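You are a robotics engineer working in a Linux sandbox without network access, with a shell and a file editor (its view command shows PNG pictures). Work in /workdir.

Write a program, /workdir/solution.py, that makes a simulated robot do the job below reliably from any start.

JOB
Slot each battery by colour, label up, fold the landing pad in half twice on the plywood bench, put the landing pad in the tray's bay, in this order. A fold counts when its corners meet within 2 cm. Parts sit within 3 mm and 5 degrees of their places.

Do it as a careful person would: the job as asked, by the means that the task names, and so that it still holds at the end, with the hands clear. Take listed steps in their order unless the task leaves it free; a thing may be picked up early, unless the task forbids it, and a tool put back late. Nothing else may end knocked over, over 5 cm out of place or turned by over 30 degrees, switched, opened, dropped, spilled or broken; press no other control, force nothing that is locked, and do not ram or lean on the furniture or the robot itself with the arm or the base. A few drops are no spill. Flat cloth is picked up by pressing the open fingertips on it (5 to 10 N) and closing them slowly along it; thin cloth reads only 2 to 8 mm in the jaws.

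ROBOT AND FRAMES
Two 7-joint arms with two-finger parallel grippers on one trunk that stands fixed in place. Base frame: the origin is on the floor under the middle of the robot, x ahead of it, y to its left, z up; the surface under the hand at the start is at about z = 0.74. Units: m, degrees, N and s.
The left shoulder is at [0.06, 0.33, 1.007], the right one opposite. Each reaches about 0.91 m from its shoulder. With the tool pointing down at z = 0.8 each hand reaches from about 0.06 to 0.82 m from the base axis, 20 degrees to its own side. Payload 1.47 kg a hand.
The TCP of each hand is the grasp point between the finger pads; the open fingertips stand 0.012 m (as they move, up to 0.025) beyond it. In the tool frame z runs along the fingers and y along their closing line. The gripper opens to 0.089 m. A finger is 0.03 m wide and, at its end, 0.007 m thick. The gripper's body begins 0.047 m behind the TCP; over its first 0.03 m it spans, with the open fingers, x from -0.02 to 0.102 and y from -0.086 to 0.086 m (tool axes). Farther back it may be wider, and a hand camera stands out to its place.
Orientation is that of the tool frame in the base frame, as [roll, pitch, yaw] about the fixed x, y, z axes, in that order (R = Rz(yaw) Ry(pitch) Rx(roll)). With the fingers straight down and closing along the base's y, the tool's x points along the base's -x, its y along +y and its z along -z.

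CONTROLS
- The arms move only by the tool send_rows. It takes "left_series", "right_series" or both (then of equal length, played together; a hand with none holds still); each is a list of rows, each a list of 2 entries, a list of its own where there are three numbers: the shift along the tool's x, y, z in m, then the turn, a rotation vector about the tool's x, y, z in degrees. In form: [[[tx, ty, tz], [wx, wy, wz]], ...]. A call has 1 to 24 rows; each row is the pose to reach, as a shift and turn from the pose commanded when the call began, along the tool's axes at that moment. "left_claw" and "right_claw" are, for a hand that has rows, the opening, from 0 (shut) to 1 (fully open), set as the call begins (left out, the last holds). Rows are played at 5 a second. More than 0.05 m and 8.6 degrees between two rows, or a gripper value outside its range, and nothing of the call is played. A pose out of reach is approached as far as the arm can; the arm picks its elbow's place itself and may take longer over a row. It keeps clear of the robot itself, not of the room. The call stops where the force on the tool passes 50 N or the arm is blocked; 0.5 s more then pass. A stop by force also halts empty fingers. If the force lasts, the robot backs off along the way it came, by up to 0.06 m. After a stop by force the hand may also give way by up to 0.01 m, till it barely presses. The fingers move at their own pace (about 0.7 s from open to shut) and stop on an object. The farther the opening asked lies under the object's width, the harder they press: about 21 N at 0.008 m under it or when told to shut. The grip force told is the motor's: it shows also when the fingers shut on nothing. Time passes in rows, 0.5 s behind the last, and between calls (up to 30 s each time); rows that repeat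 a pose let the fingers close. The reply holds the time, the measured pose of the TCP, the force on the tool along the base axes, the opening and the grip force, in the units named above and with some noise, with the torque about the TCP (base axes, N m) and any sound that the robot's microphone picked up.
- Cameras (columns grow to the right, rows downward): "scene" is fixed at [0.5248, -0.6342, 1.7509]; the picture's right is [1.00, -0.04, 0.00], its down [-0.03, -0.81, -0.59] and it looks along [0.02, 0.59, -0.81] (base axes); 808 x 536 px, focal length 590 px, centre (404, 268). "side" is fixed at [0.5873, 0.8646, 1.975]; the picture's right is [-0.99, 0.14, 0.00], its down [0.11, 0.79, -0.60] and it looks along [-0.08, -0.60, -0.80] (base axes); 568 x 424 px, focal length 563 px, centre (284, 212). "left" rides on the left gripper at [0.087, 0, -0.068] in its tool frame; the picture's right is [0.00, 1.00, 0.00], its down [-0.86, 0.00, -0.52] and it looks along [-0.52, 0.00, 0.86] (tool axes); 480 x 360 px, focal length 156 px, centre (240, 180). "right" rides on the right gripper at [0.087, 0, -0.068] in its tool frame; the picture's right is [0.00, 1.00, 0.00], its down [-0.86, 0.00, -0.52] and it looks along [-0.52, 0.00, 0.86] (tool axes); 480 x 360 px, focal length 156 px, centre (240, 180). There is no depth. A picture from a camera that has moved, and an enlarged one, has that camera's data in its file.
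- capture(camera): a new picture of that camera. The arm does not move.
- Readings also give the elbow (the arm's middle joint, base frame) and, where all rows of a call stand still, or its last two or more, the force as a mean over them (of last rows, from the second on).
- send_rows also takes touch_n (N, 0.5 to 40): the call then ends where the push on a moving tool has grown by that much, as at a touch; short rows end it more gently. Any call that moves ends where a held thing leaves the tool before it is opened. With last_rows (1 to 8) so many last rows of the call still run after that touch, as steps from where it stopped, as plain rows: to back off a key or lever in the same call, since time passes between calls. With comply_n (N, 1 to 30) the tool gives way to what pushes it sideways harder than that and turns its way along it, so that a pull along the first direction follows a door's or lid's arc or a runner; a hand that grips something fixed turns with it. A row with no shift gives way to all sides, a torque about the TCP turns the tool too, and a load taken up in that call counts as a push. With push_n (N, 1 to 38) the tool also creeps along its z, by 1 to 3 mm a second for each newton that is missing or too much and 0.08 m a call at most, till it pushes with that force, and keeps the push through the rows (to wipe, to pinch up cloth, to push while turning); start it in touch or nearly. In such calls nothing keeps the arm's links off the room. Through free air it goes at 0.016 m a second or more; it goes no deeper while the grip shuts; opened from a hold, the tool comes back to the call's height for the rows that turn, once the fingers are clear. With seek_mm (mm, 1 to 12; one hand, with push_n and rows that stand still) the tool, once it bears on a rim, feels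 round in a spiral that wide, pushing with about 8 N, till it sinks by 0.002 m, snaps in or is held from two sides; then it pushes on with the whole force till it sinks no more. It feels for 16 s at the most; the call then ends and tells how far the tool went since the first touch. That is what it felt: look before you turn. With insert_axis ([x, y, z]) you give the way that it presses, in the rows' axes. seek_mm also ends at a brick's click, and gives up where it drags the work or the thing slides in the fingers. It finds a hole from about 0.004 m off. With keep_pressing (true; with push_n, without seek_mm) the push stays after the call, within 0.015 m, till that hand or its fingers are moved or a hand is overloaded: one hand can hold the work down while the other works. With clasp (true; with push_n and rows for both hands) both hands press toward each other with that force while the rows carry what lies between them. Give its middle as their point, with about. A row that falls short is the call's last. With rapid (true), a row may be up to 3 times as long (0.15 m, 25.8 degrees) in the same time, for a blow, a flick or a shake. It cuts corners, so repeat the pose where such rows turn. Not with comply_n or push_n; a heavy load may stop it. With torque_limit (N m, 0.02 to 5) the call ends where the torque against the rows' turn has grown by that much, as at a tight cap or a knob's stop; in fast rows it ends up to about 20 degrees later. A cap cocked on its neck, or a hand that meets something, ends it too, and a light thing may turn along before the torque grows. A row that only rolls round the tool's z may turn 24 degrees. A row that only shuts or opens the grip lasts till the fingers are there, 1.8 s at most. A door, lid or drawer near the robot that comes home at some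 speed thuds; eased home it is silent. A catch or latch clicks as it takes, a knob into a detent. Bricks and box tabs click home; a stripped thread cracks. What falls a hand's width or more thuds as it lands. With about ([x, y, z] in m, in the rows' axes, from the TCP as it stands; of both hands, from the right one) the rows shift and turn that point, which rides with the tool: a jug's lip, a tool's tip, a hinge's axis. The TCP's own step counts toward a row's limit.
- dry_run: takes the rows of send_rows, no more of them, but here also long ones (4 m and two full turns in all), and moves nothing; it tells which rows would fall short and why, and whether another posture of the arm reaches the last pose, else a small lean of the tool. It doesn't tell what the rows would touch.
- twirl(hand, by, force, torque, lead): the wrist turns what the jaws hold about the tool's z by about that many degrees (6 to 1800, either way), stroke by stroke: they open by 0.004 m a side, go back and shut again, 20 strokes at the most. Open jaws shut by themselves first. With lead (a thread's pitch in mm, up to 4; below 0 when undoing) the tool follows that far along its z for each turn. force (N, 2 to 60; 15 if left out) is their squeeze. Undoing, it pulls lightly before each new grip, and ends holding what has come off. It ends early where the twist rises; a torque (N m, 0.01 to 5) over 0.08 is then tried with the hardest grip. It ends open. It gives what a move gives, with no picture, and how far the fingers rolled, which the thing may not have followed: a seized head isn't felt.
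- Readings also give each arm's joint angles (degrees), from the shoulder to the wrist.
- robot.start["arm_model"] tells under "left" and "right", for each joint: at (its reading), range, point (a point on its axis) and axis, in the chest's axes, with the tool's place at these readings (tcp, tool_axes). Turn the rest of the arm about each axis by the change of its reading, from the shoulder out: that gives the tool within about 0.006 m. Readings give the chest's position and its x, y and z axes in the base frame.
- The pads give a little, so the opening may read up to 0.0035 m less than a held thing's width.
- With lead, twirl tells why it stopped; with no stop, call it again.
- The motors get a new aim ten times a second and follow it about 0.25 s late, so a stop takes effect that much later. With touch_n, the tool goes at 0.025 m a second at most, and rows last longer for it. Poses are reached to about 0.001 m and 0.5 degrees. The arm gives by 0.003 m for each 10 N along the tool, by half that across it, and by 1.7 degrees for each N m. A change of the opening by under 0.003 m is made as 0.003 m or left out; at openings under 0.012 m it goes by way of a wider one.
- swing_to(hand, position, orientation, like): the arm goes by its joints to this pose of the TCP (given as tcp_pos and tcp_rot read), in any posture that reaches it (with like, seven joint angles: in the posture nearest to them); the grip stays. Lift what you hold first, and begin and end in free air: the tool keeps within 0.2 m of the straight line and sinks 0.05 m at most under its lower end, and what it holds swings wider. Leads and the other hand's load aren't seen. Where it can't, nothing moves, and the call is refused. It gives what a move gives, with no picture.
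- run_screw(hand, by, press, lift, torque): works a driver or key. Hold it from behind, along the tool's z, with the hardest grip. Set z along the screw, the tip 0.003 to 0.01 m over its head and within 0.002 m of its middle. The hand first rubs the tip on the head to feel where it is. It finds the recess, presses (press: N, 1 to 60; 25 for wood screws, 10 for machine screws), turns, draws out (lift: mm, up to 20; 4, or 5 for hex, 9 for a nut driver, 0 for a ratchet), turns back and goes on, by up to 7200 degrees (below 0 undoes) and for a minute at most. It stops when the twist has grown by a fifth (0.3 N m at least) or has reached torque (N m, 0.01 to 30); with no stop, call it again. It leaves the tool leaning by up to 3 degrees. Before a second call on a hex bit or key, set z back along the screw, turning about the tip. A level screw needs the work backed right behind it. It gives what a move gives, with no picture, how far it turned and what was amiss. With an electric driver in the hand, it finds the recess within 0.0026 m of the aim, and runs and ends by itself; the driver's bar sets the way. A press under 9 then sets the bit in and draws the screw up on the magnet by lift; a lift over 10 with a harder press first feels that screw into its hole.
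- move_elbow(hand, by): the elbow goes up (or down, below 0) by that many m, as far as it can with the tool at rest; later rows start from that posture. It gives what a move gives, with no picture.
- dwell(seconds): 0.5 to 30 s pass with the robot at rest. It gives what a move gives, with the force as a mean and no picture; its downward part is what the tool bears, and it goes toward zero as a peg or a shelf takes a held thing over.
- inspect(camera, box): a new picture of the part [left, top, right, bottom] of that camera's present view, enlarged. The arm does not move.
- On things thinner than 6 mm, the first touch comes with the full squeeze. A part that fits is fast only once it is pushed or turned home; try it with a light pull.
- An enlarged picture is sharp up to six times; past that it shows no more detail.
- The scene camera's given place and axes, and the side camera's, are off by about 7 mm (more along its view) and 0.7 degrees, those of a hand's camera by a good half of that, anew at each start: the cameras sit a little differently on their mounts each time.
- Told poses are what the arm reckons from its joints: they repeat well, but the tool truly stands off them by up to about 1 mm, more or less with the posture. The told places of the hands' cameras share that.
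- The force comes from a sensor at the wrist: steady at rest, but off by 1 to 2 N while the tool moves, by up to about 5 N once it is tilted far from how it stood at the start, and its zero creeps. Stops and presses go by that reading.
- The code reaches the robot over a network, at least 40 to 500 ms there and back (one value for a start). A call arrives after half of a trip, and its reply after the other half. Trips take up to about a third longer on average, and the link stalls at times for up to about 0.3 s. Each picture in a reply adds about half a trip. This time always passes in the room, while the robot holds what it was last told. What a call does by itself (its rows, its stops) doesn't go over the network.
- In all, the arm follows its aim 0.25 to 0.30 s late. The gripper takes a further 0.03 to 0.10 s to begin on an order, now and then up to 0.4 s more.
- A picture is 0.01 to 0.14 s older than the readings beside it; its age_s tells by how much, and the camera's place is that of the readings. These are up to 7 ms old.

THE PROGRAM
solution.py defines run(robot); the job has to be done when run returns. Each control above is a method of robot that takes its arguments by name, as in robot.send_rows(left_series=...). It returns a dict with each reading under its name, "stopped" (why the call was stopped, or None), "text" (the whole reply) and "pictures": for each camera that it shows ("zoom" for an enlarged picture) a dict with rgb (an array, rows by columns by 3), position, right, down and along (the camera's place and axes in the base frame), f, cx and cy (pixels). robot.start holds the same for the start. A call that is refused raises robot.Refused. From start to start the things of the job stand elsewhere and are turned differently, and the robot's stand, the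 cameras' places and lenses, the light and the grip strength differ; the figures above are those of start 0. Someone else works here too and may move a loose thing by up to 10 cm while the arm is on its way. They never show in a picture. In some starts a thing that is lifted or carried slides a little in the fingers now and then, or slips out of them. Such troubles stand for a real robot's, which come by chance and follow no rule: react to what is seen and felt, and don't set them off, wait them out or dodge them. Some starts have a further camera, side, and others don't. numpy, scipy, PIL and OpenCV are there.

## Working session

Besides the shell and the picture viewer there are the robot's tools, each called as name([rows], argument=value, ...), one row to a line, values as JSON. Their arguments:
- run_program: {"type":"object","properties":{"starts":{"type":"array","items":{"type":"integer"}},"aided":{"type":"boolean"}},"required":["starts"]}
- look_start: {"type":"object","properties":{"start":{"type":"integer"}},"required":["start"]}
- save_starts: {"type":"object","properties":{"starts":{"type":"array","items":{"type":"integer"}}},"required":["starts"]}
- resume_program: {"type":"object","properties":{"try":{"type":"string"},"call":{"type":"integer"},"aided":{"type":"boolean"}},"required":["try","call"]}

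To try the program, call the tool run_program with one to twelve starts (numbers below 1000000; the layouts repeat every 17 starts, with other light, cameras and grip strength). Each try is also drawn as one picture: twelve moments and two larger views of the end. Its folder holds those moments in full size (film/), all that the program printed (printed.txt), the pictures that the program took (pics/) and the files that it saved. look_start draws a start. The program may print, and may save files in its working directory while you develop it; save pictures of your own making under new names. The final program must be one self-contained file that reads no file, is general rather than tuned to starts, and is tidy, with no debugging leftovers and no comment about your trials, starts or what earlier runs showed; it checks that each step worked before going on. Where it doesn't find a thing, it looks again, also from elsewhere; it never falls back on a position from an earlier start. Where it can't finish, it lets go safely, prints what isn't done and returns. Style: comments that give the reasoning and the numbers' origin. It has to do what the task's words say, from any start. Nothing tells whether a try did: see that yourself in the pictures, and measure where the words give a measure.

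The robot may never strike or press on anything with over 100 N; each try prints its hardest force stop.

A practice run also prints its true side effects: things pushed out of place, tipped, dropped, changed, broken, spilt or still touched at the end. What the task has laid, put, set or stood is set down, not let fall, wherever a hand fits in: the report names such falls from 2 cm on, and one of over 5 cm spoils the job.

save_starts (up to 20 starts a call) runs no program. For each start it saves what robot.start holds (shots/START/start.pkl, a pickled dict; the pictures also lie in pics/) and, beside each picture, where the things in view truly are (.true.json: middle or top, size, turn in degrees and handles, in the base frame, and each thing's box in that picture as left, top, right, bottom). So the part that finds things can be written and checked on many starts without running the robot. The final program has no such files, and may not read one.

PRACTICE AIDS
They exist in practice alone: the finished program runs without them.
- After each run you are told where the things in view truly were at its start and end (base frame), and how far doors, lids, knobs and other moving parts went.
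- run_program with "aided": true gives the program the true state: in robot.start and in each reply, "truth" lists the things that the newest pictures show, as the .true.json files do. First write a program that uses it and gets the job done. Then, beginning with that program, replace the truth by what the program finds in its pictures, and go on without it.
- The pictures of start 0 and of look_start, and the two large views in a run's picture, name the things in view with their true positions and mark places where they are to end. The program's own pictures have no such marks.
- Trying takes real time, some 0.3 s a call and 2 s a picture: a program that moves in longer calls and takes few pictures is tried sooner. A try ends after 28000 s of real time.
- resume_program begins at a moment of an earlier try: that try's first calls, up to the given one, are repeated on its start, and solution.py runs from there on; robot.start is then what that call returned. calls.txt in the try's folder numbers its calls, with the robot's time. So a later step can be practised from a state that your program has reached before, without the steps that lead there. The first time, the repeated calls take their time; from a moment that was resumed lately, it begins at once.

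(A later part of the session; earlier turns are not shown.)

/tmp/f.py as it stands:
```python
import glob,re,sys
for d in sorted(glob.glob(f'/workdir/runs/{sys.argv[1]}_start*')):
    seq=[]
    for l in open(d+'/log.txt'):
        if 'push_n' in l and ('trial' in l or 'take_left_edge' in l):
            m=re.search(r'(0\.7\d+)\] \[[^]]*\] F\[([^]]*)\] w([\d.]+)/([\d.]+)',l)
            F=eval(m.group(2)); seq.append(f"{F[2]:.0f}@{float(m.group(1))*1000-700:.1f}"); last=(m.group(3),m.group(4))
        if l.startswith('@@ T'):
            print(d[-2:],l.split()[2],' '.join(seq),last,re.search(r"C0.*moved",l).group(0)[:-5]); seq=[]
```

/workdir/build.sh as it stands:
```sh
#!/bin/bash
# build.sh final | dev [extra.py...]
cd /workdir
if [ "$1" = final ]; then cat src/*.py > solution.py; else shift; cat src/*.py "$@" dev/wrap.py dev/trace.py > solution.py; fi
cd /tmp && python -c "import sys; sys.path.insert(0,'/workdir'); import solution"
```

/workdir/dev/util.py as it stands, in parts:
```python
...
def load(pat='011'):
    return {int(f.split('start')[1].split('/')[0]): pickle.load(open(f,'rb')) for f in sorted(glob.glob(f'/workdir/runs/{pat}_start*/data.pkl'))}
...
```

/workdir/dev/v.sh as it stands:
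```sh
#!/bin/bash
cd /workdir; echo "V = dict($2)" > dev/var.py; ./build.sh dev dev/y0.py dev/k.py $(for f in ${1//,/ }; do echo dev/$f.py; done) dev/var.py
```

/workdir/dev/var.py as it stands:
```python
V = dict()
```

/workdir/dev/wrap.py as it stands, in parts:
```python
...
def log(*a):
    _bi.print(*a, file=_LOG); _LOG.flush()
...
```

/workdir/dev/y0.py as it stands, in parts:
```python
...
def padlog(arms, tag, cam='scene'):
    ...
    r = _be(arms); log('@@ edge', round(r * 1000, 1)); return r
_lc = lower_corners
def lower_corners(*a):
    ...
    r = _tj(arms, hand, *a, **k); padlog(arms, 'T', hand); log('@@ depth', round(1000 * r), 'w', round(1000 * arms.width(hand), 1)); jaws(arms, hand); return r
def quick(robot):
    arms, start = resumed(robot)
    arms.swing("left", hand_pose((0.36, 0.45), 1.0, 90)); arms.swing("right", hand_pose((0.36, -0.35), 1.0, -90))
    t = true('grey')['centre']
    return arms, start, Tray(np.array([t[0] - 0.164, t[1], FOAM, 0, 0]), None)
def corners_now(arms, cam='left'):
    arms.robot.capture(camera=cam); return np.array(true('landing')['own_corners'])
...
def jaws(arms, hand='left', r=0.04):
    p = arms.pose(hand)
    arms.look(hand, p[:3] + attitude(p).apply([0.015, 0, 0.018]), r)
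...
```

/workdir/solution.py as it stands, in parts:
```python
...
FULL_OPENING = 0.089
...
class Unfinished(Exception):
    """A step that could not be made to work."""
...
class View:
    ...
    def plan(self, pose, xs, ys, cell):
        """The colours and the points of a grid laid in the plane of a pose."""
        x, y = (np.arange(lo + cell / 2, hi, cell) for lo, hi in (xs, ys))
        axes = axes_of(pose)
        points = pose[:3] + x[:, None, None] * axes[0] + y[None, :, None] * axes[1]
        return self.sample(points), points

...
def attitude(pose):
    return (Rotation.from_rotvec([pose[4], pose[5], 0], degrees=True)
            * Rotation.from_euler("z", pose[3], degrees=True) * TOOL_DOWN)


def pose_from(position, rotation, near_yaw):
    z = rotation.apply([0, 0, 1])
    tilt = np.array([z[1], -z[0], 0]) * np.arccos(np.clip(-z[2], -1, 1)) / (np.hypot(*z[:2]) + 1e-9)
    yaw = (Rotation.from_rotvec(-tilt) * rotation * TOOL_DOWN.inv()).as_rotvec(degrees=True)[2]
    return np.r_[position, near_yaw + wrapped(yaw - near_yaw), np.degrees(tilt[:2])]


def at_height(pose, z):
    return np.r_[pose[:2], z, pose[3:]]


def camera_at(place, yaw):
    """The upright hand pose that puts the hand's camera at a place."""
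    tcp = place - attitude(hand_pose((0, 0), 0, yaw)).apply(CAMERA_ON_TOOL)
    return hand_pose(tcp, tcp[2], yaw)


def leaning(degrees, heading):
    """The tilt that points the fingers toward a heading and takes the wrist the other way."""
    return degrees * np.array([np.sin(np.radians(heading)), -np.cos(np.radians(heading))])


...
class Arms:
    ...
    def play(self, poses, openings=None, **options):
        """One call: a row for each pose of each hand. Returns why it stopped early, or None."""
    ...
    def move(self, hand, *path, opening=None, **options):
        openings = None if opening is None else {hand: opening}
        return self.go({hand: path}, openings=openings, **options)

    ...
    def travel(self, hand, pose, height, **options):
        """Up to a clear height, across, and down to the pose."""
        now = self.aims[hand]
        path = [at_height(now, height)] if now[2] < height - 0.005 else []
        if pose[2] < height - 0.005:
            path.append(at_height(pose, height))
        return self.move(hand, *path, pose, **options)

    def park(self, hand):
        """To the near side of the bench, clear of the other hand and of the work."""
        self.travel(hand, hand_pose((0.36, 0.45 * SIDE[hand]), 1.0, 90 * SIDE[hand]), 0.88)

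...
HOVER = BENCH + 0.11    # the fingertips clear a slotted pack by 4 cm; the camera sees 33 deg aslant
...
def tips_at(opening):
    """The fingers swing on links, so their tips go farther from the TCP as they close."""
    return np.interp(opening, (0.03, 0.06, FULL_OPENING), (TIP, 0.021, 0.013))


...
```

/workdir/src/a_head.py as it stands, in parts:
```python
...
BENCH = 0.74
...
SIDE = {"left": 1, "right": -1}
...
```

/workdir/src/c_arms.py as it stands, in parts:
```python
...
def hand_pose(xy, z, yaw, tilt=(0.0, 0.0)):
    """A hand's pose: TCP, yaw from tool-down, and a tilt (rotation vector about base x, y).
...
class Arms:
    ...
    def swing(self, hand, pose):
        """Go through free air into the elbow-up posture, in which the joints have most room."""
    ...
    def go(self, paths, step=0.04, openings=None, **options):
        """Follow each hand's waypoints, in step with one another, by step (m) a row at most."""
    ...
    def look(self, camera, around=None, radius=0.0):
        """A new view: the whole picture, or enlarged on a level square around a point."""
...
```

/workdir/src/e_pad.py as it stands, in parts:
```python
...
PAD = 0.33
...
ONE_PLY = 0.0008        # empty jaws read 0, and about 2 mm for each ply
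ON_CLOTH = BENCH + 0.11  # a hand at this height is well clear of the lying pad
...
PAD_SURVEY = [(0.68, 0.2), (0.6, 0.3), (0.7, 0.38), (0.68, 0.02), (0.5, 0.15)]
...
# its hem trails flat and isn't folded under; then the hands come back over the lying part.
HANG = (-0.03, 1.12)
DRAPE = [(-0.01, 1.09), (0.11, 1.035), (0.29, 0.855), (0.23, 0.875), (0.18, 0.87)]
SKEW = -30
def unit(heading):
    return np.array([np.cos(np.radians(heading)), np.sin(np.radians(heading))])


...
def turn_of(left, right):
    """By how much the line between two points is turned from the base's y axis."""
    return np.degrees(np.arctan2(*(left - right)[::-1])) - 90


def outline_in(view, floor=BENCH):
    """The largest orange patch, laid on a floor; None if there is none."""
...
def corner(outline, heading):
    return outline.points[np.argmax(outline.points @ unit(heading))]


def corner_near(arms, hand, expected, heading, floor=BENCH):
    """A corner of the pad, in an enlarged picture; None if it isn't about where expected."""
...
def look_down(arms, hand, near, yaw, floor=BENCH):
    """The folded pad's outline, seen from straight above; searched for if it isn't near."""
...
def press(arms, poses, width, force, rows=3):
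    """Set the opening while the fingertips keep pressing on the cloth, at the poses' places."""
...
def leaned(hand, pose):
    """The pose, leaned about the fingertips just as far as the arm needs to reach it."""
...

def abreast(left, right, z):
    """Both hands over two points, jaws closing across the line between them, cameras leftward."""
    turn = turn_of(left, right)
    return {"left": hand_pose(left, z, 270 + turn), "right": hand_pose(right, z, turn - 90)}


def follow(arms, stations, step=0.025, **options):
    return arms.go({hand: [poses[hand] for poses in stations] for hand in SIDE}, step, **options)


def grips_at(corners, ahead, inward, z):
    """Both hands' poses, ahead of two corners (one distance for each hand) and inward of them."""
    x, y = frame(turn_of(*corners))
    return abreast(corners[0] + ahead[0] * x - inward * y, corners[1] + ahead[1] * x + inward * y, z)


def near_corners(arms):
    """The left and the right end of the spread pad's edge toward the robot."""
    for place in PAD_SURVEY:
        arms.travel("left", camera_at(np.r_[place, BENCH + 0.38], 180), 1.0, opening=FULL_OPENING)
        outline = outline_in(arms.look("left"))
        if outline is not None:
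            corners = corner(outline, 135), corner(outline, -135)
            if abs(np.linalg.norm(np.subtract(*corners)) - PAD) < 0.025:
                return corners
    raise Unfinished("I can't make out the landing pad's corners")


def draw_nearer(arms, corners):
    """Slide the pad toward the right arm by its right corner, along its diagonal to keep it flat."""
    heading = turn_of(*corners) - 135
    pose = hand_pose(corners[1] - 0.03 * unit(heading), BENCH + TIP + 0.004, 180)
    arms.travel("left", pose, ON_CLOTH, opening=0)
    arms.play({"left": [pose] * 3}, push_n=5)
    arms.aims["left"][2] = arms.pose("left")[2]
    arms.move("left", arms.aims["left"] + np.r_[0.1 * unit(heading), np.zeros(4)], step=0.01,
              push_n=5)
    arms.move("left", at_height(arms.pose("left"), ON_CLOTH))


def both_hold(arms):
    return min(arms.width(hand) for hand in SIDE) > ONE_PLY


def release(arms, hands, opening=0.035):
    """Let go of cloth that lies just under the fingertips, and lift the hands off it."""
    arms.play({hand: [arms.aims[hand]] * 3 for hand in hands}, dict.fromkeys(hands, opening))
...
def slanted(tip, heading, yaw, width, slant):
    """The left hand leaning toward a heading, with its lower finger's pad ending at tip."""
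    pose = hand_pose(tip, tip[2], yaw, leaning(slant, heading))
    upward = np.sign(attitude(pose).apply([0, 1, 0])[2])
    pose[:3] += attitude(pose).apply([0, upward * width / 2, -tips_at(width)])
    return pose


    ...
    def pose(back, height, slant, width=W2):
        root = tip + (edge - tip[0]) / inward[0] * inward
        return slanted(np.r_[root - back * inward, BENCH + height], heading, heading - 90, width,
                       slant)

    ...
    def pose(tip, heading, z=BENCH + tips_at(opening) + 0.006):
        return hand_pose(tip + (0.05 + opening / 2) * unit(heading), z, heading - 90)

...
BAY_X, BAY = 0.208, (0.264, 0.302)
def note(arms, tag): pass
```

View /tmp/a.png

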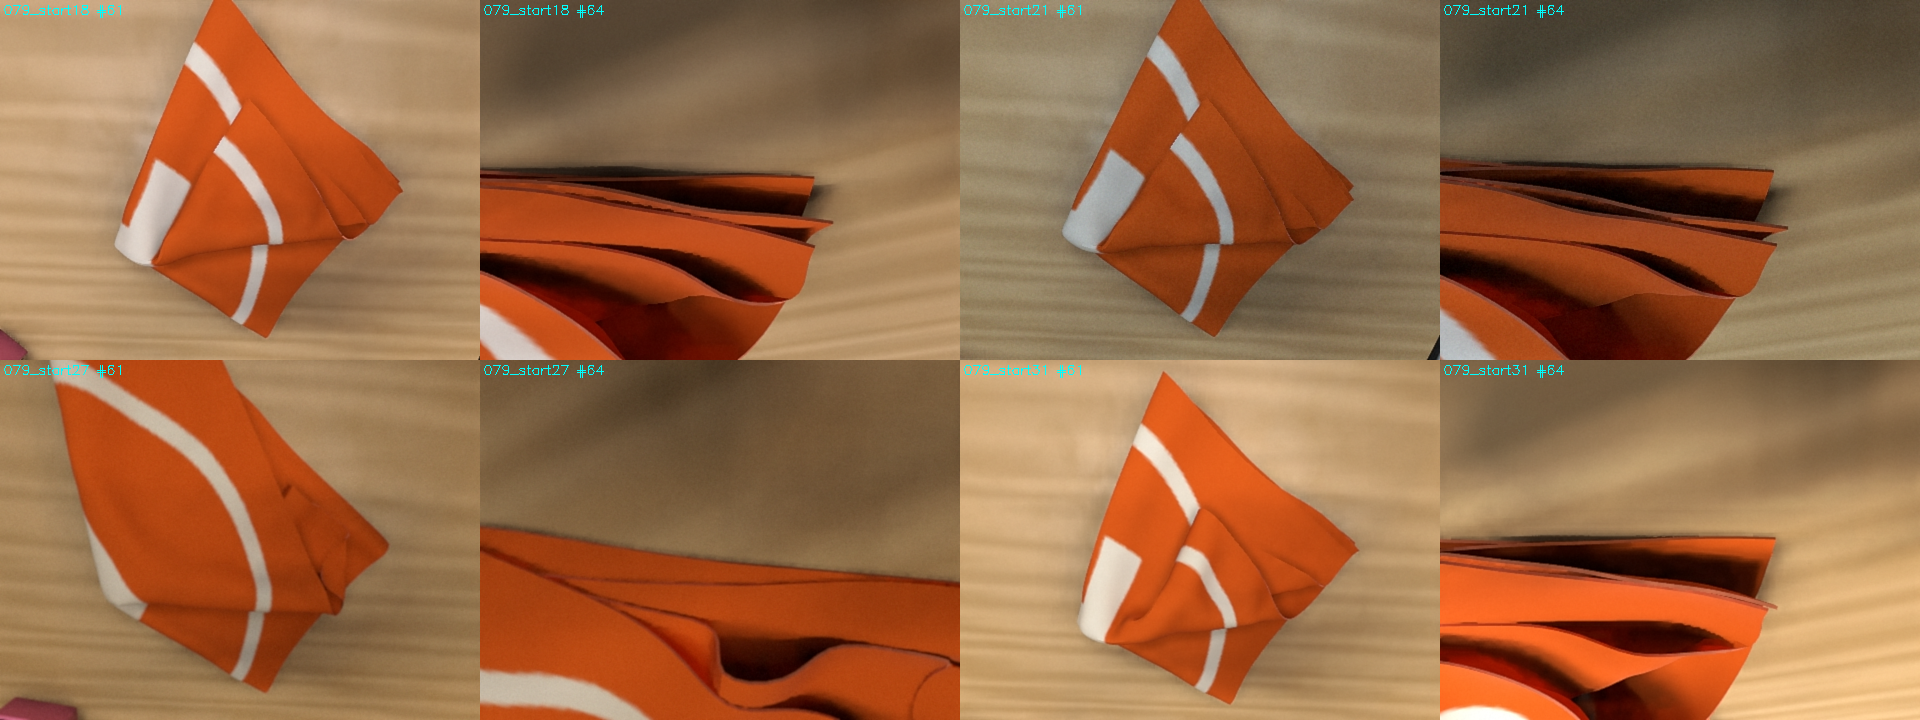

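```bash
cd /workdir; cat dev/c1.py; grep -h "DRY" runs/0*/log.txt | head -8 | cut -c1-400; python - <<'E'
import pickle
s=pickle.load(open('/workdir/shots/0/start.pkl','rb'))
for j in s['arm_model']['right']['joints'] if isinstance(s['arm_model']['right'],dict) and 'joints' in s['arm_model']['right'] else [s['arm_model']['right']]: print(j)
E
```

```text
def DEV(robot):
    globals().update(V)
    arms, start, tray = quick(robot)
    arms.travel('left', hand_pose((0.3, -0.03), 0.88, -75), 0.9)
    for sl, w, heading in ((35, 0.055, 15), (35, 0.04, 15), (25, 0.055, 15), (45, 0.04, 15), (35, 0.04, 30), (35, 0.04, 0), (15, 0.06, 15)):
        globals()['SLANT'] = sl
        P = lambda x, z: slanted(np.r_[x, -0.03, BENCH + z], heading, heading - 90, w)
        arms.move('left', P(0.2, 0.05), opening=w)
        joints(arms, f'{sl} {w} {heading}')
        for x in (0.18, 0.195, 0.21, 0.24):
            now = arms.aims['left']; back = attitude(now).inv()
            ps = [P(x, z) for z in np.arange(0.02, -0.041, -0.005)]
            r = robot.dry_run(left_series=[[back.apply(p[:3] - now[:3]).tolist(), (back * attitude(p)).as_rotvec(degrees=True).tolist()] for p in ps])
            log('@@ DRY', x, r['text'].replace('\n', ' ')[:420])
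@@ DRY 0.18 left hand would fall short: row 5, 6, 7, 8, 9, 10, 11, 12, 13 (row 5: the arm would meet the robot's body; short by 0.004 m and 0.0 degrees; no clear posture reaches the last pose from here)
@@ DRY 0.195 left hand would fall short: row 9, 10, 11, 12, 13 (row 9: the arm would meet the robot's body; short by 0.003 m and 0.0 degrees; no clear posture reaches the last pose from here)
@@ DRY 0.21 left hand would fall short: row 11, 12, 13 (row 11: the arm would meet the robot's body; short by 0.007 m and 0.0 degrees; no clear posture reaches the last pose from here; it does with the tool turned by [-8.0, 29.0, 0.0] degrees about the base axes)
@@ DRY 0.24 left hand would fall short: row 12, 13 (row 12: the arm would meet the robot's body; short by 0.007 m and 0.0 degrees; no clear posture reaches the last pose from here; it does with the tool turned by [-4.0, 14.0, 0.0] degrees about the base axes)
@@ DRY 0.18 left hand would fall short: row 5, 6, 7, 8, 9, 10, 11, 12, 13 (row 5: the arm would meet the robot's body; short by 0.004 m and 0.0 degrees; no clear posture reaches the last pose from here)
@@ DRY 0.195 left hand would fall short: row 9, 10, 11, 12, 13 (row 9: the arm would meet the robot's body; short by 0.003 m and 0.0 degrees; no clear posture reaches the last pose from here)
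@@ DRY 0.21 left hand would fall short: row 11, 12, 13 (row 11: the arm would meet the robot's body; short by 0.007 m and 0.0 degrees; no clear posture reaches the last pose from here; it does with the tool turned by [-8.0, 29.0, 0.0] degrees about the base axes)
@@ DRY 0.24 left hand would fall short: row 11, 12, 13 (row 11: the arm would meet the robot's body; short by 0.006 m and 0.0 degrees; no clear posture reaches the last pose from here; it does with the tool turned by [-4.0, 14.0, 0.0] degrees about the base axes)
{'at': [80.28, -32.12, -46.63, 120.47, -22.93, 83.38, -138.8], 'range': [[-175.0, 175.0], [-116.0, 118.0], [-175.0, 175.0], [-3.0, 181.0], [-175.0, 175.0], [-95.0, 178.0], [-175.0, 175.0]], 'point': [[0.06, -0.33, 0.0], [0.06, -0.33, 0.0], [0.0337, -0.4835, 0.2482], [0.0765, -0.4599, 0.2673], [0.3586, -0.2532, 0.2989], [0.3586, -0.2532, 0.2989], [0.4158, -0.2031, 0.2019]], 'axis': [[0.0, 0.0, 1.0], [-0.9857, 0.1688, 0.0], [-0.0897, -0.5241, 0.8469], [-0.5729, 0.7228, 0.3865], [0.7477, 0.6541, -0.1148], [-0.6585, 0.7526, -0.0005], [0.0006, -0.0001, -1.0]], 'slides': [False, False, False, False, False, False, False], 'tcp': [0.4159, -0.2032, 0.0522], 'tool_axes': [[-1.0, 0.0003, -0.0006], [0.0003, 1.0, -0.0001], [0.0006, -0.0001, -1.0]]}
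```

```bash
cd /workdir; cat > dev/c2.py <<'E'
def DEV(robot):
    globals().update(V)
    arms, start, tray = quick(robot)
    def P(hand, y, head, cam, back, z, sl, w=0.065):
        h = SIDE[hand] * head
        return slanted(np.r_[np.array([0.22, SIDE[hand] * y]) - back * unit(h), BENCH + z], h, h + cam[hand], w, sl)
    seq = [(0.04, 0.03, 28), (0.03, 0.004, 28), (0.014, -0.024, 28), (0.013, -0.005, 35), (0.008, 0.006, 45), (0.001, 0.005, 45)]
    for y, head, cam in V['C']:
        cam = dict(zip(SIDE, cam))
        for hand in SIDE: arms.swing(hand, hand_pose((0.36, 0.2 * SIDE[hand]), 0.95, cam[hand]))
        arms.go({h: [hand_pose((0.26, SIDE[h] * y), 0.86, cam[h] + SIDE[h] * head)] for h in SIDE}, openings=dict.fromkeys(SIDE, 0.065))
        log('@@ CASE', y, head, cam)
        for k, s in enumerate(seq):
            goal = {h: P(h, y, head, cam, *s) for h in SIDE}
            arms.go({h: [goal[h]] for h in SIDE}, step=0.02)
            log('@@   ', s, *[(np.round(arms.reply[h + '_joint angles']).astype(int).tolist(), ((arms.pose(h) - goal[h]) * [1e3, 1e3, 1e3, 1, 1, 1]).round().astype(int).tolist()) for h in SIDE], arms.reply['stopped'], arms.reply['time_s'])
            if k == 4: arms.look('scene')
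        arms.go({h: [hand_pose((0.26, SIDE[h] * y), 0.86, cam[h] + SIDE[h] * head)] for h in SIDE})
E
dev/v.sh c2 "C=[(0.15,0,(-90,90)),(0.15,0,(90,-90)),(0.15,15,(-90,90)),(0.067,0,(-90,90))]"
```

```text
(no output)
```

run_program(starts=[26], aided=true)

```text
start 26: the program ran to its end; ended at 86 s after 47 calls; force stops 0; side effects: none; picture: runs/080_start26/film.png
truly, at the start (base frame, m): green flight pack middle [0.628, -0.166, 0.756], turned -98.0 degrees; pink flight pack middle [0.574, -0.06, 0.756], turned -69.0 degrees; white flight pack middle [0.532, -0.152, 0.756], turned -82.0 degrees; blue flight pack middle [0.639, -0.023, 0.756], turned -81.0 degrees; landing pad middle [0.697, 0.206, 0.741], its own corners [[0.58, 0.405, 0.741], [0.503, 0.086, 0.741], [0.825, 0.014, 0.741], [0.759, 0.216, 0.741]], 88% lying open; plywood bench top [0.625, -0.275, 0.74], turned -90.0 degrees; tray's bay top [0.714, -0.4, 0.744], turned -90.0 degrees; grey field tray middle [0.67, -0.4, 0.758], turned -90.0 degrees
truly, at the end (base frame, m): green flight pack middle [0.628, -0.166, 0.756], turned -98.0 degrees; pink flight pack middle [0.574, -0.06, 0.756], turned -69.0 degrees; white flight pack middle [0.532, -0.152, 0.756], turned -82.0 degrees; blue flight pack middle [0.639, -0.023, 0.756], turned -81.0 degrees; landing pad middle [0.697, 0.206, 0.741], its own corners [[0.58, 0.405, 0.741], [0.503, 0.086, 0.741], [0.825, 0.014, 0.741], [0.759, 0.216, 0.741]], 88% lying open; plywood bench top [0.625, -0.275, 0.74], turned -90.0 degrees; tray's bay top [0.714, -0.4, 0.744], turned -90.0 degrees
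```

```bash
cd /workdir; grep -E "@@|Error|Refused" runs/080_start26/log.txt | sed 's/, /,/g' | cut -c1-230
```

```text
@@ CASE 0.15 0 {'left': -90,'right': 90}
@@    (0.04,0.03,28) ([-8,-48,72,162,-134,-29,-68],[0,1,0,0,0,0]) ([-7,-46,72,162,-137,-27,-65],[0,0,0,0,0,0]) None 18.0
@@    (0.03,0.004,28) ([-15,-42,79,163,-130,-20,-71],[0,0,0,0,0,0]) ([-15,-40,79,162,-134,-19,-67],[0,0,0,0,0,0]) None 19.1
@@    (0.014,-0.024,28) ([-28,-32,89,162,-128,-9,-76],[1,0,0,0,0,0]) ([-28,-31,90,162,-131,-8,-72],[0,0,0,0,0,0]) None 20.3
@@    (0.013,-0.005,35) ([-14,-46,84,164,-126,-15,-70],[0,1,0,0,0,0]) ([-14,-45,85,164,-128,-15,-66],[-1,0,0,0,0,0]) None 21.5
@@    (0.008,0.006,45) ([-5,-64,89,164,-122,-23,-59],[0,0,0,0,0,0]) ([-5,-63,90,164,-125,-22,-56],[1,0,0,0,0,0]) None 22.7
@@    (0.001,0.005,45) ([-7,-62,89,164,-122,-20,-61],[0,0,0,0,0,0]) ([-7,-61,89,164,-125,-19,-58],[0,0,0,0,0,0]) None 24.0
@@ CASE 0.15 0 {'left': 90,'right': -90}
@@    (0.04,0.03,28) ([105,-49,-46,180,-77,60,34],[1,0,0,0,0,0]) ([103,-47,-43,180,-76,58,34],[0,0,0,0,0,0]) None 39.4
@@    (0.03,0.004,28) ([108,-38,-54,179,-87,52,41],[0,0,0,0,0,0]) ([104,-35,-50,179,-86,49,41],[1,0,0,0,0,0]) None 40.5
@@    (0.014,-0.024,28) ([115,-22,-66,174,-99,40,51],[0,1,0,0,0,0]) ([111,-19,-61,174,-98,37,52],[0,0,0,0,0,0]) None 41.7
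@@    (0.013,-0.005,35) ([113,-29,-54,177,-94,52,53],[0,-1,1,0,0,0]) ([110,-26,-50,177,-93,49,53],[0,0,0,0,0,0]) None 42.9
@@    (0.008,0.006,45) ([121,-24,-47,178,-90,60,64],[0,-1,0,0,0,0]) ([116,-23,-41,178,-89,58,63],[0,1,1,0,0,0]) None 44.1
@@    (0.001,0.005,45) ([119,-24,-48,178,-93,60,63],[0,0,0,0,0,0]) ([114,-22,-43,178,-92,57,63],[1,0,0,0,0,0]) None 45.4
@@ CASE 0.15 15 {'left': -90,'right': 90}
@@    (0.04,0.03,28) ([-18,-60,80,157,-127,-41,-58],[-1,1,0,0,0,0]) ([-18,-52,82,154,-136,-36,-48],[0,0,0,0,0,0]) None 61.1
@@    (0.03,0.004,28) ([-23,-56,86,158,-123,-34,-62],[0,0,0,0,0,0]) ([-24,-49,88,155,-133,-30,-51],[0,1,0,0,0,0]) None 62.3
@@    (0.014,-0.024,28) ([-31,-49,93,158,-118,-25,-68],[0,1,0,0,0,0]) ([-33,-44,96,156,-129,-21,-56],[0,0,0,0,0,0]) None 63.5
@@    (0.013,-0.005,35) ([-21,-67,89,159,-116,-36,-62],[-1,0,0,0,0,0]) ([-22,-56,93,155,-130,-28,-48],[1,1,0,0,0,0]) None 65.0
@@    (0.008,0.006,45) ([-20,-68,90,158,-116,-37,-62],[1,1,-13,0,-3,9]) ([-21,-70,90,158,-115,-38,-62],[1,0,-13,0,2,9]) stopped in row 2 (left hand): the arm was blocked (arm near the other arm); the commanded pose is now the meas
@@    (0.001,0.005,45) ([-13,-116,90,160,-98,-73,-66],[0,0,0,0,0,0]) ([-13,-96,91,158,-107,-55,-61],[0,0,0,0,0,0]) None 69.3
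@@ CASE 0.067 0 {'left': -90,'right': 90}
@@    (0.04,0.03,28) ([-45,-45,79,140,-130,-52,-89],[55,25,51,0,0,17]) ([-48,-58,77,142,-119,-62,-99],[56,-24,50,0,0,17]) stopped in row 5 (left hand): the arm was blocked (arm near the other arm); the commanded pose is now the me
@@    (0.03,0.004,28) ([-44,-46,80,140,-128,-51,-89],[43,22,70,0,0,16]) ([-46,-58,77,143,-118,-60,-99],[43,-22,70,0,0,16]) stopped in row 2 (left hand): the arm was blocked (arm near the other arm); the commanded pose is now the m
@@    (0.014,-0.024,28) ([-41,-65,80,148,-110,-56,-98],[17,16,66,0,0,11]) ([-43,-60,80,146,-114,-55,-98],[21,-18,74,0,0,12]) None 82.0
@@    (0.013,-0.005,35) ([-41,-64,80,148,-110,-56,-98],[20,16,45,0,0,18]) ([-42,-60,80,146,-114,-55,-98],[24,-18,53,0,0,19]) stopped in row 1 (left hand): the arm was blocked (arm near the other arm); the commanded pose is now the
@@    (0.008,0.006,45) ([-38,-68,80,149,-107,-56,-97],[19,13,28,0,0,25]) ([-42,-60,80,146,-113,-55,-98],[25,-18,39,0,0,29]) None 83.9
@@    (0.001,0.005,45) ([-38,-68,80,149,-107,-56,-97],[12,13,29,0,0,25]) ([-42,-60,80,146,-113,-55,-97],[18,-17,40,0,0,29]) stopped in row 2 (left hand): the arm was blocked (arm near the other arm); the commanded pose is now the 
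```

```bash
cd /workdir; cat > dev/c2.py <<'E'
def splayed(hand, tip, heading, cam, width, slant, splay):
    pose = hand_pose(tip, tip[2], heading + cam, leaning(slant, heading))
    normal = Rotation.from_rotvec(np.r_[pose[4:], 0], degrees=True).apply(np.r_[unit(heading), 0])
    R = Rotation.from_rotvec(-SIDE[hand] * splay * normal, degrees=True) * attitude(pose)
    return pose_from(tip + normal * width / 2 - R.apply([0, 0, tips_at(width)]), R, pose[3])
def DEV(robot):
    globals().update(V)
    arms, start, tray = quick(robot)
    seq = [(0.18, 0.03, 28, .065), (0.206, -0.024, 28, .065), (0.212, 0.006, 45, .065), (0.219, 0.005, 45, 0.004), (0.28, 0.11, 15, 0.004), (0.42, 0.12, -15, 0.004), (0.51, 0.03, -35, 0.004)]
    for y, splay, cam in V['C']:
        cam = dict(zip(SIDE, cam))
        for hand in SIDE: arms.swing(hand, hand_pose((0.36, 0.25 * SIDE[hand]), 0.95, 90 * SIDE[hand]))
        arms.go({h: [splayed(h, np.r_[0.28, SIDE[h] * (y + 0.06), 0.84], 0, cam[h], 0.065, 15, splay)] for h in SIDE}, openings=dict.fromkeys(SIDE, 0.065))
        log('@@ CASE', y, splay, cam)
        for k, (x, z, sl, w) in enumerate(seq):
            goal = {h: splayed(h, np.r_[x, SIDE[h] * y - 0.0, BENCH + z + (0.03 if x > 0.5 else 0)], 0, cam[h], w, sl, splay) for h in SIDE}
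            arms.go({h: [goal[h]] for h in SIDE}, step=0.03, openings=dict.fromkeys(SIDE, w if w > 0.01 else 0))
            err = [np.abs((arms.pose(h) - goal[h]) * [1e3, 1e3, 1e3, 1, 1, 1]).max().round() for h in SIDE]
            log('@@   ', k, *[np.round(arms.reply[h + '_joint angles']).astype(int).tolist() for h in SIDE], *err, (arms.reply['stopped'] or '')[20:90], arms.reply['time_s'])
        arms.go({h: [hand_pose((0.36, SIDE[h] * 0.2), 0.95, cam[h])] for h in SIDE})
E
dev/v.sh c2 "C=[(0.072,15,(270,-90)),(0.072,15,(-90,-90)),(0.072,20,(-90,90)),(0.072,20,(270,-270)),(0.072,30,(90,-90))]"; python - <<'E'
import sys; sys.path.insert(0,'/workdir')
import solution as S, numpy as np
p=S.splayed('left',np.r_[0.2,0.07,0.74],0,270,0.0,0,20); print(p, S.attitude(p).apply([0,0,1]))
E
```

```text
[  0.2      0.0786   0.7635 270.     -20.      -0.    ] [ 0.     -0.342  -0.9397]
```

run_program(starts=[26], aided=true)

```text
start 26: the program ran to its end; ended at 139 s after 62 calls; force stops 0; side effects: none; picture: runs/081_start26/film.png
truly, at the start (base frame, m): green flight pack middle [0.628, -0.166, 0.756], turned -98.0 degrees; pink flight pack middle [0.574, -0.06, 0.756], turned -69.0 degrees; white flight pack middle [0.532, -0.152, 0.756], turned -82.0 degrees; blue flight pack middle [0.639, -0.023, 0.756], turned -81.0 degrees; landing pad middle [0.697, 0.206, 0.741], its own corners [[0.58, 0.405, 0.741], [0.503, 0.086, 0.741], [0.825, 0.014, 0.741], [0.759, 0.216, 0.741]], 88% lying open; plywood bench top [0.625, -0.275, 0.74], turned -90.0 degrees; tray's bay top [0.714, -0.4, 0.744], turned -90.0 degrees; grey field tray middle [0.67, -0.4, 0.758], turned -90.0 degrees
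truly, at the end (base frame, m): green flight pack middle [0.628, -0.166, 0.756], turned -98.0 degrees; pink flight pack middle [0.574, -0.06, 0.756], turned -69.0 degrees; white flight pack middle [0.532, -0.152, 0.756], turned -82.0 degrees; blue flight pack middle [0.639, -0.023, 0.756], turned -81.0 degrees; landing pad middle [0.697, 0.206, 0.741], its own corners [[0.58, 0.405, 0.741], [0.503, 0.086, 0.741], [0.825, 0.014, 0.741], [0.759, 0.216, 0.741]], 88% lying open; plywood bench top [0.625, -0.275, 0.74], turned -90.0 degrees; tray's bay top [0.714, -0.4, 0.744], turned -90.0 degrees; grey field tray middle [0.67, -0.4, 0.758], turned -90.0 degrees
```

```bash
cd /workdir; grep -E "@@|Error|Refused" runs/081_start26/log.txt | sed 's/, /,/g' | cut -c1-170
```

```text
@@ CASE 0.072 15 {'left': 270,'right': -90}
@@    0 [44,-32,0,181,-45,6,176] [71,-28,-23,176,-88,18,37] 43.0 20.0  19.3
@@    1 [35,-28,12,181,-42,0,176] [72,-17,-23,171,-105,16,57] 72.0 45.0  20.5
@@    2 [33,-28,15,181,-42,-1,176] [76,-16,-20,171,-109,22,65] 37.0 14.0  21.4
@@    3 [30,-28,20,181,-40,-2,176] [79,-14,-17,172,-111,27,73] 54.0 20.0  23.0
@@    4 [59,-33,-13,171,-21,22,152] [81,-38,-40,168,-49,30,-9] 1.0 1.0  24.5
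@@    5 [77,11,-54,124,32,62,97] [130,-34,-97,124,-16,56,-46] 0.0 1.0  26.5
@@    6 [44,51,-40,79,49,97,90] [160,-61,-122,82,-18,84,-50] 1.0 1.0  28.2
@@ CASE 0.072 15 {'left': -90,'right': -90}
@@    0 [132,-83,-82,177,-113,89,-143] [76,-22,-18,174,-94,21,53] 0.0 1.0  48.4
@@    1 [132,-76,-101,174,-131,81,-142] [80,0,-22,163,-130,18,91] 1.0 1.0  49.6
@@    2 [147,-73,-94,178,-132,101,-129] [87,-10,-12,172,-109,40,80] 1.0 1.0  51.1
@@    3 [155,-73,-99,177,-133,105,-124] [89,-4,-9,171,-108,42,87] 3.0 3.0  52.6
@@    4 [122,-94,-68,163,-88,90,-167] [81,-38,-40,167,-49,30,-9] 3.0 2.0  54.4
@@    5 [132,-116,-66,150,-90,110,-176] [100,-32,-66,149,-28,39,-34] 100.0 74.0  55.9
@@    6 [132,-115,-66,149,-90,110,-175] [111,-31,-79,142,-23,42,-40] 195.0 147.0  56.8
@@ CASE 0.072 20 {'left': -90,'right': 90}
@@    0 [120,-72,-81,180,-117,71,-142] [121,-74,-82,181,-118,73,-143] 1.0 1.0  72.2
@@    1 [128,-64,-102,175,-137,65,-137] [127,-67,-102,175,-137,66,-138] 1.0 0.0  73.6
@@    2 [139,-62,-93,180,-137,87,-126] [139,-65,-95,181,-139,89,-128] 0.0 1.0  75.1
@@    3 [148,-62,-98,180,-138,92,-120] [148,-64,-100,180,-140,93,-122] 4.0 4.0  76.6
@@    4 [110,-83,-69,166,-86,70,-173] [111,-85,-70,166,-86,72,-173] 3.0 4.0  78.3
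@@    5 [116,-99,-72,161,-88,85,-176] [116,-99,-72,161,-88,85,-176] 128.0 128.0  79.5
@@    6 [117,-100,-72,160,-89,87,-175] [117,-100,-72,160,-89,87,-175] 224.0 225.0  80.4
@@ CASE 0.072 20 {'left': 270,'right': -270}
@@    0 [47,-32,-18,181,-59,2,174] [49,-32,-21,181,-62,3,176] 55.0 55.0  98.6
@@    1 [43,-29,-14,181,-61,-1,176] [44,-29,-16,181,-62,0,176] 82.0 84.0  99.7
@@    2 [41,-28,-10,181,-60,-2,176] [40,-28,-10,181,-60,-3,176] 48.0 48.0  100.7
@@    3 [36,-27,-5,181,-58,-5,176] [40,-28,-9,181,-59,-3,176] 66.0 67.0  101.6
@@    4 [70,-36,-32,172,-38,19,160] [70,-37,-33,172,-39,19,160] 0.0 1.0  102.8
@@    5 [127,-28,-98,128,-5,52,124] [127,-29,-98,128,-5,52,124] 1.0 1.0  105.1
@@    6 [158,-57,-126,86,-10,78,126] [158,-57,-126,86,-11,78,126] 0.0 0.0  106.6
@@ CASE 0.072 30 {'left': 90,'right': -90}
@@    0 [103,-49,-76,181,-135,38,51] [103,-49,-77,181,-136,37,51] 1.0 1.0  126.3
@@    1 [125,-45,-102,174,-156,42,64] [124,-45,-101,174,-155,42,64] 3.0 5.0  127.8
@@    2 [122,-31,-72,181,-146,56,79] [121,-30,-70,181,-146,55,80] 3.0 4.0  129.2
@@    3 [137,-25,-78,181,-144,60,88] [136,-23,-75,180,-143,58,89] 7.0 7.0  130.7
@@    4 [36,-15,-15,159,-120,-22,52] [40,-16,-19,159,-123,-21,55] 1.0 1.0  132.6
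@@    5 [27,33,-18,100,-134,-67,79] [30,33,-23,101,-131,-68,77] 0.0 1.0  134.7
@@    6 [15,77,-9,34,-136,-95,104] [15,77,-9,34,-136,-95,103] 14.0 15.0  136.3
```

```bash
cd /workdir; cp src/e_pad.py dev/e_pad_v7.txt; python - <<'E'
s=open('src/e_pad.py').read()
head=s[:s.index('def abreast')]
body='''def follow(arms, stations, step=0.025, **options):
    """Play a list of {hand: pose}."""
    return arms.go({hand: [poses[hand] for poses in stations] for hand in stations[0]}, step,
                   **options)


def holding(arms, hands):
    return min(arms.width(hand) for hand in hands) > ONE_PLY


def bench_edge(arms):
    """The x of the bench's near edge, before the middle of the robot."""
    arms.travel("right", camera_at(np.array([0.3, -0.02, BENCH + 0.3]), -90), HOVER)
    view = arms.look("right", np.array([0.27, -0.07, BENCH]), (0.11, 0.04))
    rgb, points = view.plan(np.array([0, 0, BENCH, 0, 0]), (0.17, 0.37), (-0.1, -0.04), 0.001)
    arms.park("right")
    # Floor and stand are less than half as bright as plywood.
    profile = np.nanmedian(rgb[..., 1], axis=1)
    return points[np.flatnonzero(profile < 0.65 * np.nanmedian(profile[-40:])).max(initial=0), 0, 0]


def slide(arms, hand, *path):
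    """Press the open fingertips on the pad and move it like a card, along (x, y, yaw) waypoints."""
    opening = 0.08
    poses = [hand_pose(xy, BENCH + tips_at(opening) + 0.006, yaw) for xy, yaw in path]
    arms.travel(hand, at_height(poses[0], BENCH + 0.06), ON_CLOTH, opening=opening)
    arms.move(hand, poses[0], step=0.01)
    press(arms, {hand: poses[0]}, opening, 5)
    for pose in poses[1:]:
        arms.move(hand, at_height(pose, arms.pose(hand)[2]), step=0.015, push_n=5)
        arms.aims[hand][2] = arms.pose(hand)[2]
    arms.move(hand, at_height(arms.aims[hand], ON_CLOTH), step=0.02)


class Hold(namedtuple("Hold", "root heading roll")):
    """Cloth held by its faces.

    It leaves the fingertips at root and runs on toward heading; the hand's yaw is heading + roll.
    """

    def pose(self, back, height, slant, width=0.004):
        """The hand leaning toward the heading, its lower finger's tip behind and above the root."""
        pose = hand_pose(self.root - back * unit(self.heading), BENCH + height,
                         self.heading + self.roll, leaning(slant, self.heading))
        pose[:3] += attitude(pose).apply([0, np.sign(self.roll) * ROLLSIGN * width / 2, -tips_at(width)])
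        return pose


def poses_of(holds, *where):
    return {hand: hold.pose(*where) for hand, hold in holds.items()}


def hover_at_edge(arms, holds):
    poses = poses_of(holds, 0.04, 0.03, 28, W2)
    follow(arms, [{hand: at_height(pose, max(ON_CLOTH, arms.aims[hand][2])) for hand, pose in poses.items()},
                  poses], 0.04, openings=dict.fromkeys(holds, W2))


def take_at_edge(arms, holds, jut):
    """Bring the lower finger up under cloth that juts over the bench's edge, and shut the jaws."""
    follow(arms, [poses_of(holds, jut + 0.01, 0.004, 28, W2),
                  poses_of(holds, jut - 0.006, -0.024, 28, W2)], 0.01)
    follow(arms, [poses_of(holds, jut - 0.007, -0.005, 35, W2),
                  poses_of(holds, max(jut - 0.012, 0.002), 0.006, 45, W2),
                  poses_of(holds, 0.001, 0.004, 45, W2)], 0.005)
    for width in (0.04, 0.02, 0):
        arms.play({hand: [pose] * 2 for hand, pose in poses_of(holds, 0.001, 0.004, 45, width).items()},
                  dict.fromkeys(holds, width))


def lay_down(arms, holds, slant, floor=0.0):
    """Open the jaws just over the place, and draw the lower finger out from under the cloth."""
    height = floor + RZ
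    arms.play({hand: [hold.pose(0, height, slant, width) for width in (0.012, 0.02, 0.02)]
               for hand, hold in holds.items()}, dict.fromkeys(holds, 0.02))
    follow(arms, [poses_of(holds, 0.04, height + 0.055, slant, 0.02)], 0.01)


def spread_pad(arms, near=None):
    """The outline of the spread pad. Its turned-over corner doesn't change the enclosing square."""
    for place in ([] if near is None else [near + (0.08, 0)]) + PAD_SURVEY:
        arms.travel("left", camera_at(np.r_[place, BENCH + 0.38], 180), 1.0, opening=FULL_OPENING)
        outline = outline_in(arms.look("left"))
        if outline is not None and np.abs(outline.size - PAD).max() < 0.012:
            return outline
    raise Unfinished("I can't make out the landing pad's corners")


def take_near_corners(arms, edge):
    """Slide the pad's near hem over the bench's edge and take its ends. Returns how deep."""
    goal, near = np.array([edge - JUT1, 0.0]), None
    for _ in range(6):
        pad = spread_pad(arms, near)
        x = unit(pad.turn)
        slide(arms, "left", (pad.middle - (PAD / 2 - 0.045) * x, 180 + pad.turn),
              (goal + (0.085, 0), 180), (goal + (0.045, 0), 180))
        near = goal + (PAD / 2, 0)
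        holds = {hand: Hold(np.array([edge, goal[1] + side * SPAN / 2]), 0, 90 * side)
                 for hand, side in SIDE.items()}
        hover_at_edge(arms, holds)
        corners = [corner_near(arms, hand, goal + (0, side * PAD / 2), 135 * side, BENCH - 0.003)
                   for hand, side in SIDE.items()]
        note(arms, "edge", corners)
        if not any(seen is None for seen in corners):
            x, y = np.mean(corners, axis=0)
            holds = {hand: hold._replace(root=hold.root + (0, y - goal[1])) for hand, hold in holds.items()}
            take_at_edge(arms, holds, edge - x)
            note(arms, "T1")
            if holding(arms, SIDE):
                follow(arms, [poses_of(holds, -0.04, 0.07, 30), poses_of(holds, -0.1, 0.2, 0)])
                return edge - x
            lay_down(arms, holds, 35)
        arms.park("right")
    raise Unfinished("I can't pick up the landing pad")


def abreast(middle, turn):
    """Both hands' holds on a hem."""
    return {hand: Hold(middle + side * SPAN / 2 * unit(turn + 90), turn, 90 * side)
            for hand, side in SIDE.items()}


def drape(arms, hem):
    """Hang the held pad up and lay its lower half on the bench. Returns the lying corners."""
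    holds = abreast(hem, SKEW)
    follow(arms, [poses_of(holds, *HANG, 0)], 0.035)
    arms.robot.dwell(seconds=1)
    follow(arms, [{hand: leaned(hand, pose) for hand, pose in poses_of(holds, *place, 0).items()}
                  for place in DRAPE])
    corners = []
    for hand, side in SIDE.items():
        expected = hem + side * PAD / 2 * unit(SKEW + 90)
        outline = outline_in(arms.look(hand, np.r_[expected, BENCH], 0.07))
        # The held part is in the air and seems wider than it is; 150 degrees picks the lying corner.
        corners.append(expected if outline is None else corner(outline, SKEW + 150 * side))
    return np.array(corners)


def fold_toward_robot(arms, edge):
    """The first fold. Returns the corners of the strip's hem.

    The pad is hung up by its near corners, which also lets a turned-over corner fall open, draped
    on the bench, and the held corners are laid on the other two.
    """
    depth = take_near_corners(arms, edge)
    corners = drape(arms, np.array([edge + 0.02, -0.02]) + PAD / 2 * unit(SKEW + 90))
    note(arms, "draped", corners)
    turn = turn_of(*corners)
    holds = abreast(corners.mean(axis=0) + (depth + LAND1) * unit(turn), turn)
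    follow(arms, [poses_of(holds, -0.04, 0.06, SLANT), poses_of(holds, 0, 0.033, SLANT)], 0.02)
    follow(arms, [poses_of(holds, 0, RZ, SLANT)], 0.006)
    lay_down(arms, holds, SLANT)
    return corners


'''
tail='''
JUT1, SPAN, JUT, SLANT, W2, ROLLSIGN = 0.016, 0.29, 0.018, 35, 0.065, 1
LAND1, LAND2, LAND3, RZ = 0.005, (0.005, 0, -0.004), 0.04, 0.017
FLIP, JUT2, HEAD, BAYHEAD, TOUCH, SL3, RZ3 = 0, 0.021, 0, -45, 0.275, 20, 0.017
BAY_X, BAY = 0.208, (0.264, 0.302)
def note(arms, tag, *a): pass
'''
head=head.replace('HANG = (-0.03, 1.12)','HANG = (0.05, 0.37)').replace('DRAPE = [(-0.01, 1.09), (0.11, 1.035), (0.29, 0.855), (0.23, 0.875), (0.18, 0.87)]','DRAPE = [(0.03, 0.335), (-0.09, 0.28), (-0.27, 0.1), (-0.21, 0.115), (-0.16, 0.105)]')
open('src/e_pad.py','w').write(head+body+tail)
y=open('dev/y0.py').read()
a=y.index('_lc = lower_corners'); b=y.index('def quick')
y=y[:a]+y[b:]
y=y[:y.index('def note')]+'''def note(arms, tag, corners=None):
    if 'truth' not in PROXY.start: return
    mm = lambda p: (np.array(p) * 1000).round().astype(int).tolist()
    if tag in ('edge', 'T1', 'draped'):
        C = corners_now(arms, 'left'); k = (3, 2) if tag == 'draped' else (0, 1)
        log('@@', tag, *[mm(C[i] - (0, 0, BENCH)) for i in k], *([] if corners is None else ['err'] + [None if c is None else mm(c - C[i, :2]) for c, i in zip(corners, k)]), 'w', *[round(1000 * arms.width(h), 1) for h in SIDE])
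        if tag == 'T1': jaws(arms, 'left'); jaws(arms, 'right')
    else: padlog(arms, tag, 'right')
'''
open('dev/y0.py','w').write(y)
E
cat > dev/z2.py <<'E'
def DEV(robot):
    globals().update(V)
    arms, start, tray = quick(robot)
    globals().update({k: v[start] for k, v in V.items() if isinstance(v, dict)})
    edge = bench_edge(arms)
    fold_toward_robot(arms, edge)
    arms.park('right')
    look_down(arms, 'left', np.array([0.4, 0.08]), 180)
E
dev/v.sh z2 "JUT1={18:0.013,21:0.016,27:0.019,31:0.022}"; python - <<'E'
import sys; sys.path.insert(0,'/workdir')
import solution as S, numpy as np
for roll in (90,-90):
    h=S.Hold(np.array([0.2,0.0]),0,roll); p=h.pose(0,0,45,0.06); print(roll,p, S.attitude(p).apply([0,1,0]))
E
```

```text
90 [  0.1639   0.       0.7336  90.       0.     -45.    ] [-0.7071  0.     -0.7071]
-90 [  0.1639   0.       0.7336 -90.       0.     -45.    ] [0.7071 0.     0.7071]
```

```bash
cd /workdir; sed -i 's/np.sign(self.roll) \* ROLLSIGN \* width/-np.sign(self.roll) * width/; s/, W2, ROLLSIGN = \(.*\), 1$/, W2 = \1/' src/e_pad.py; tail -6 src/e_pad.py; dev/v.sh z2 "JUT1={18:0.013,21:0.016,27:0.019,31:0.022}"
```

```text
JUT1, SPAN, JUT, SLANT, W2 = 0.016, 0.29, 0.018, 35, 0.065
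LAND1, LAND2, LAND3, RZ = 0.005, (0.005, 0, -0.004), 0.04, 0.017
FLIP, JUT2, HEAD, BAYHEAD, TOUCH, SL3, RZ3 = 0, 0.021, 0, -45, 0.275, 20, 0.017
BAY_X, BAY = 0.208, (0.264, 0.302)
def note(arms, tag, *a): pass
```

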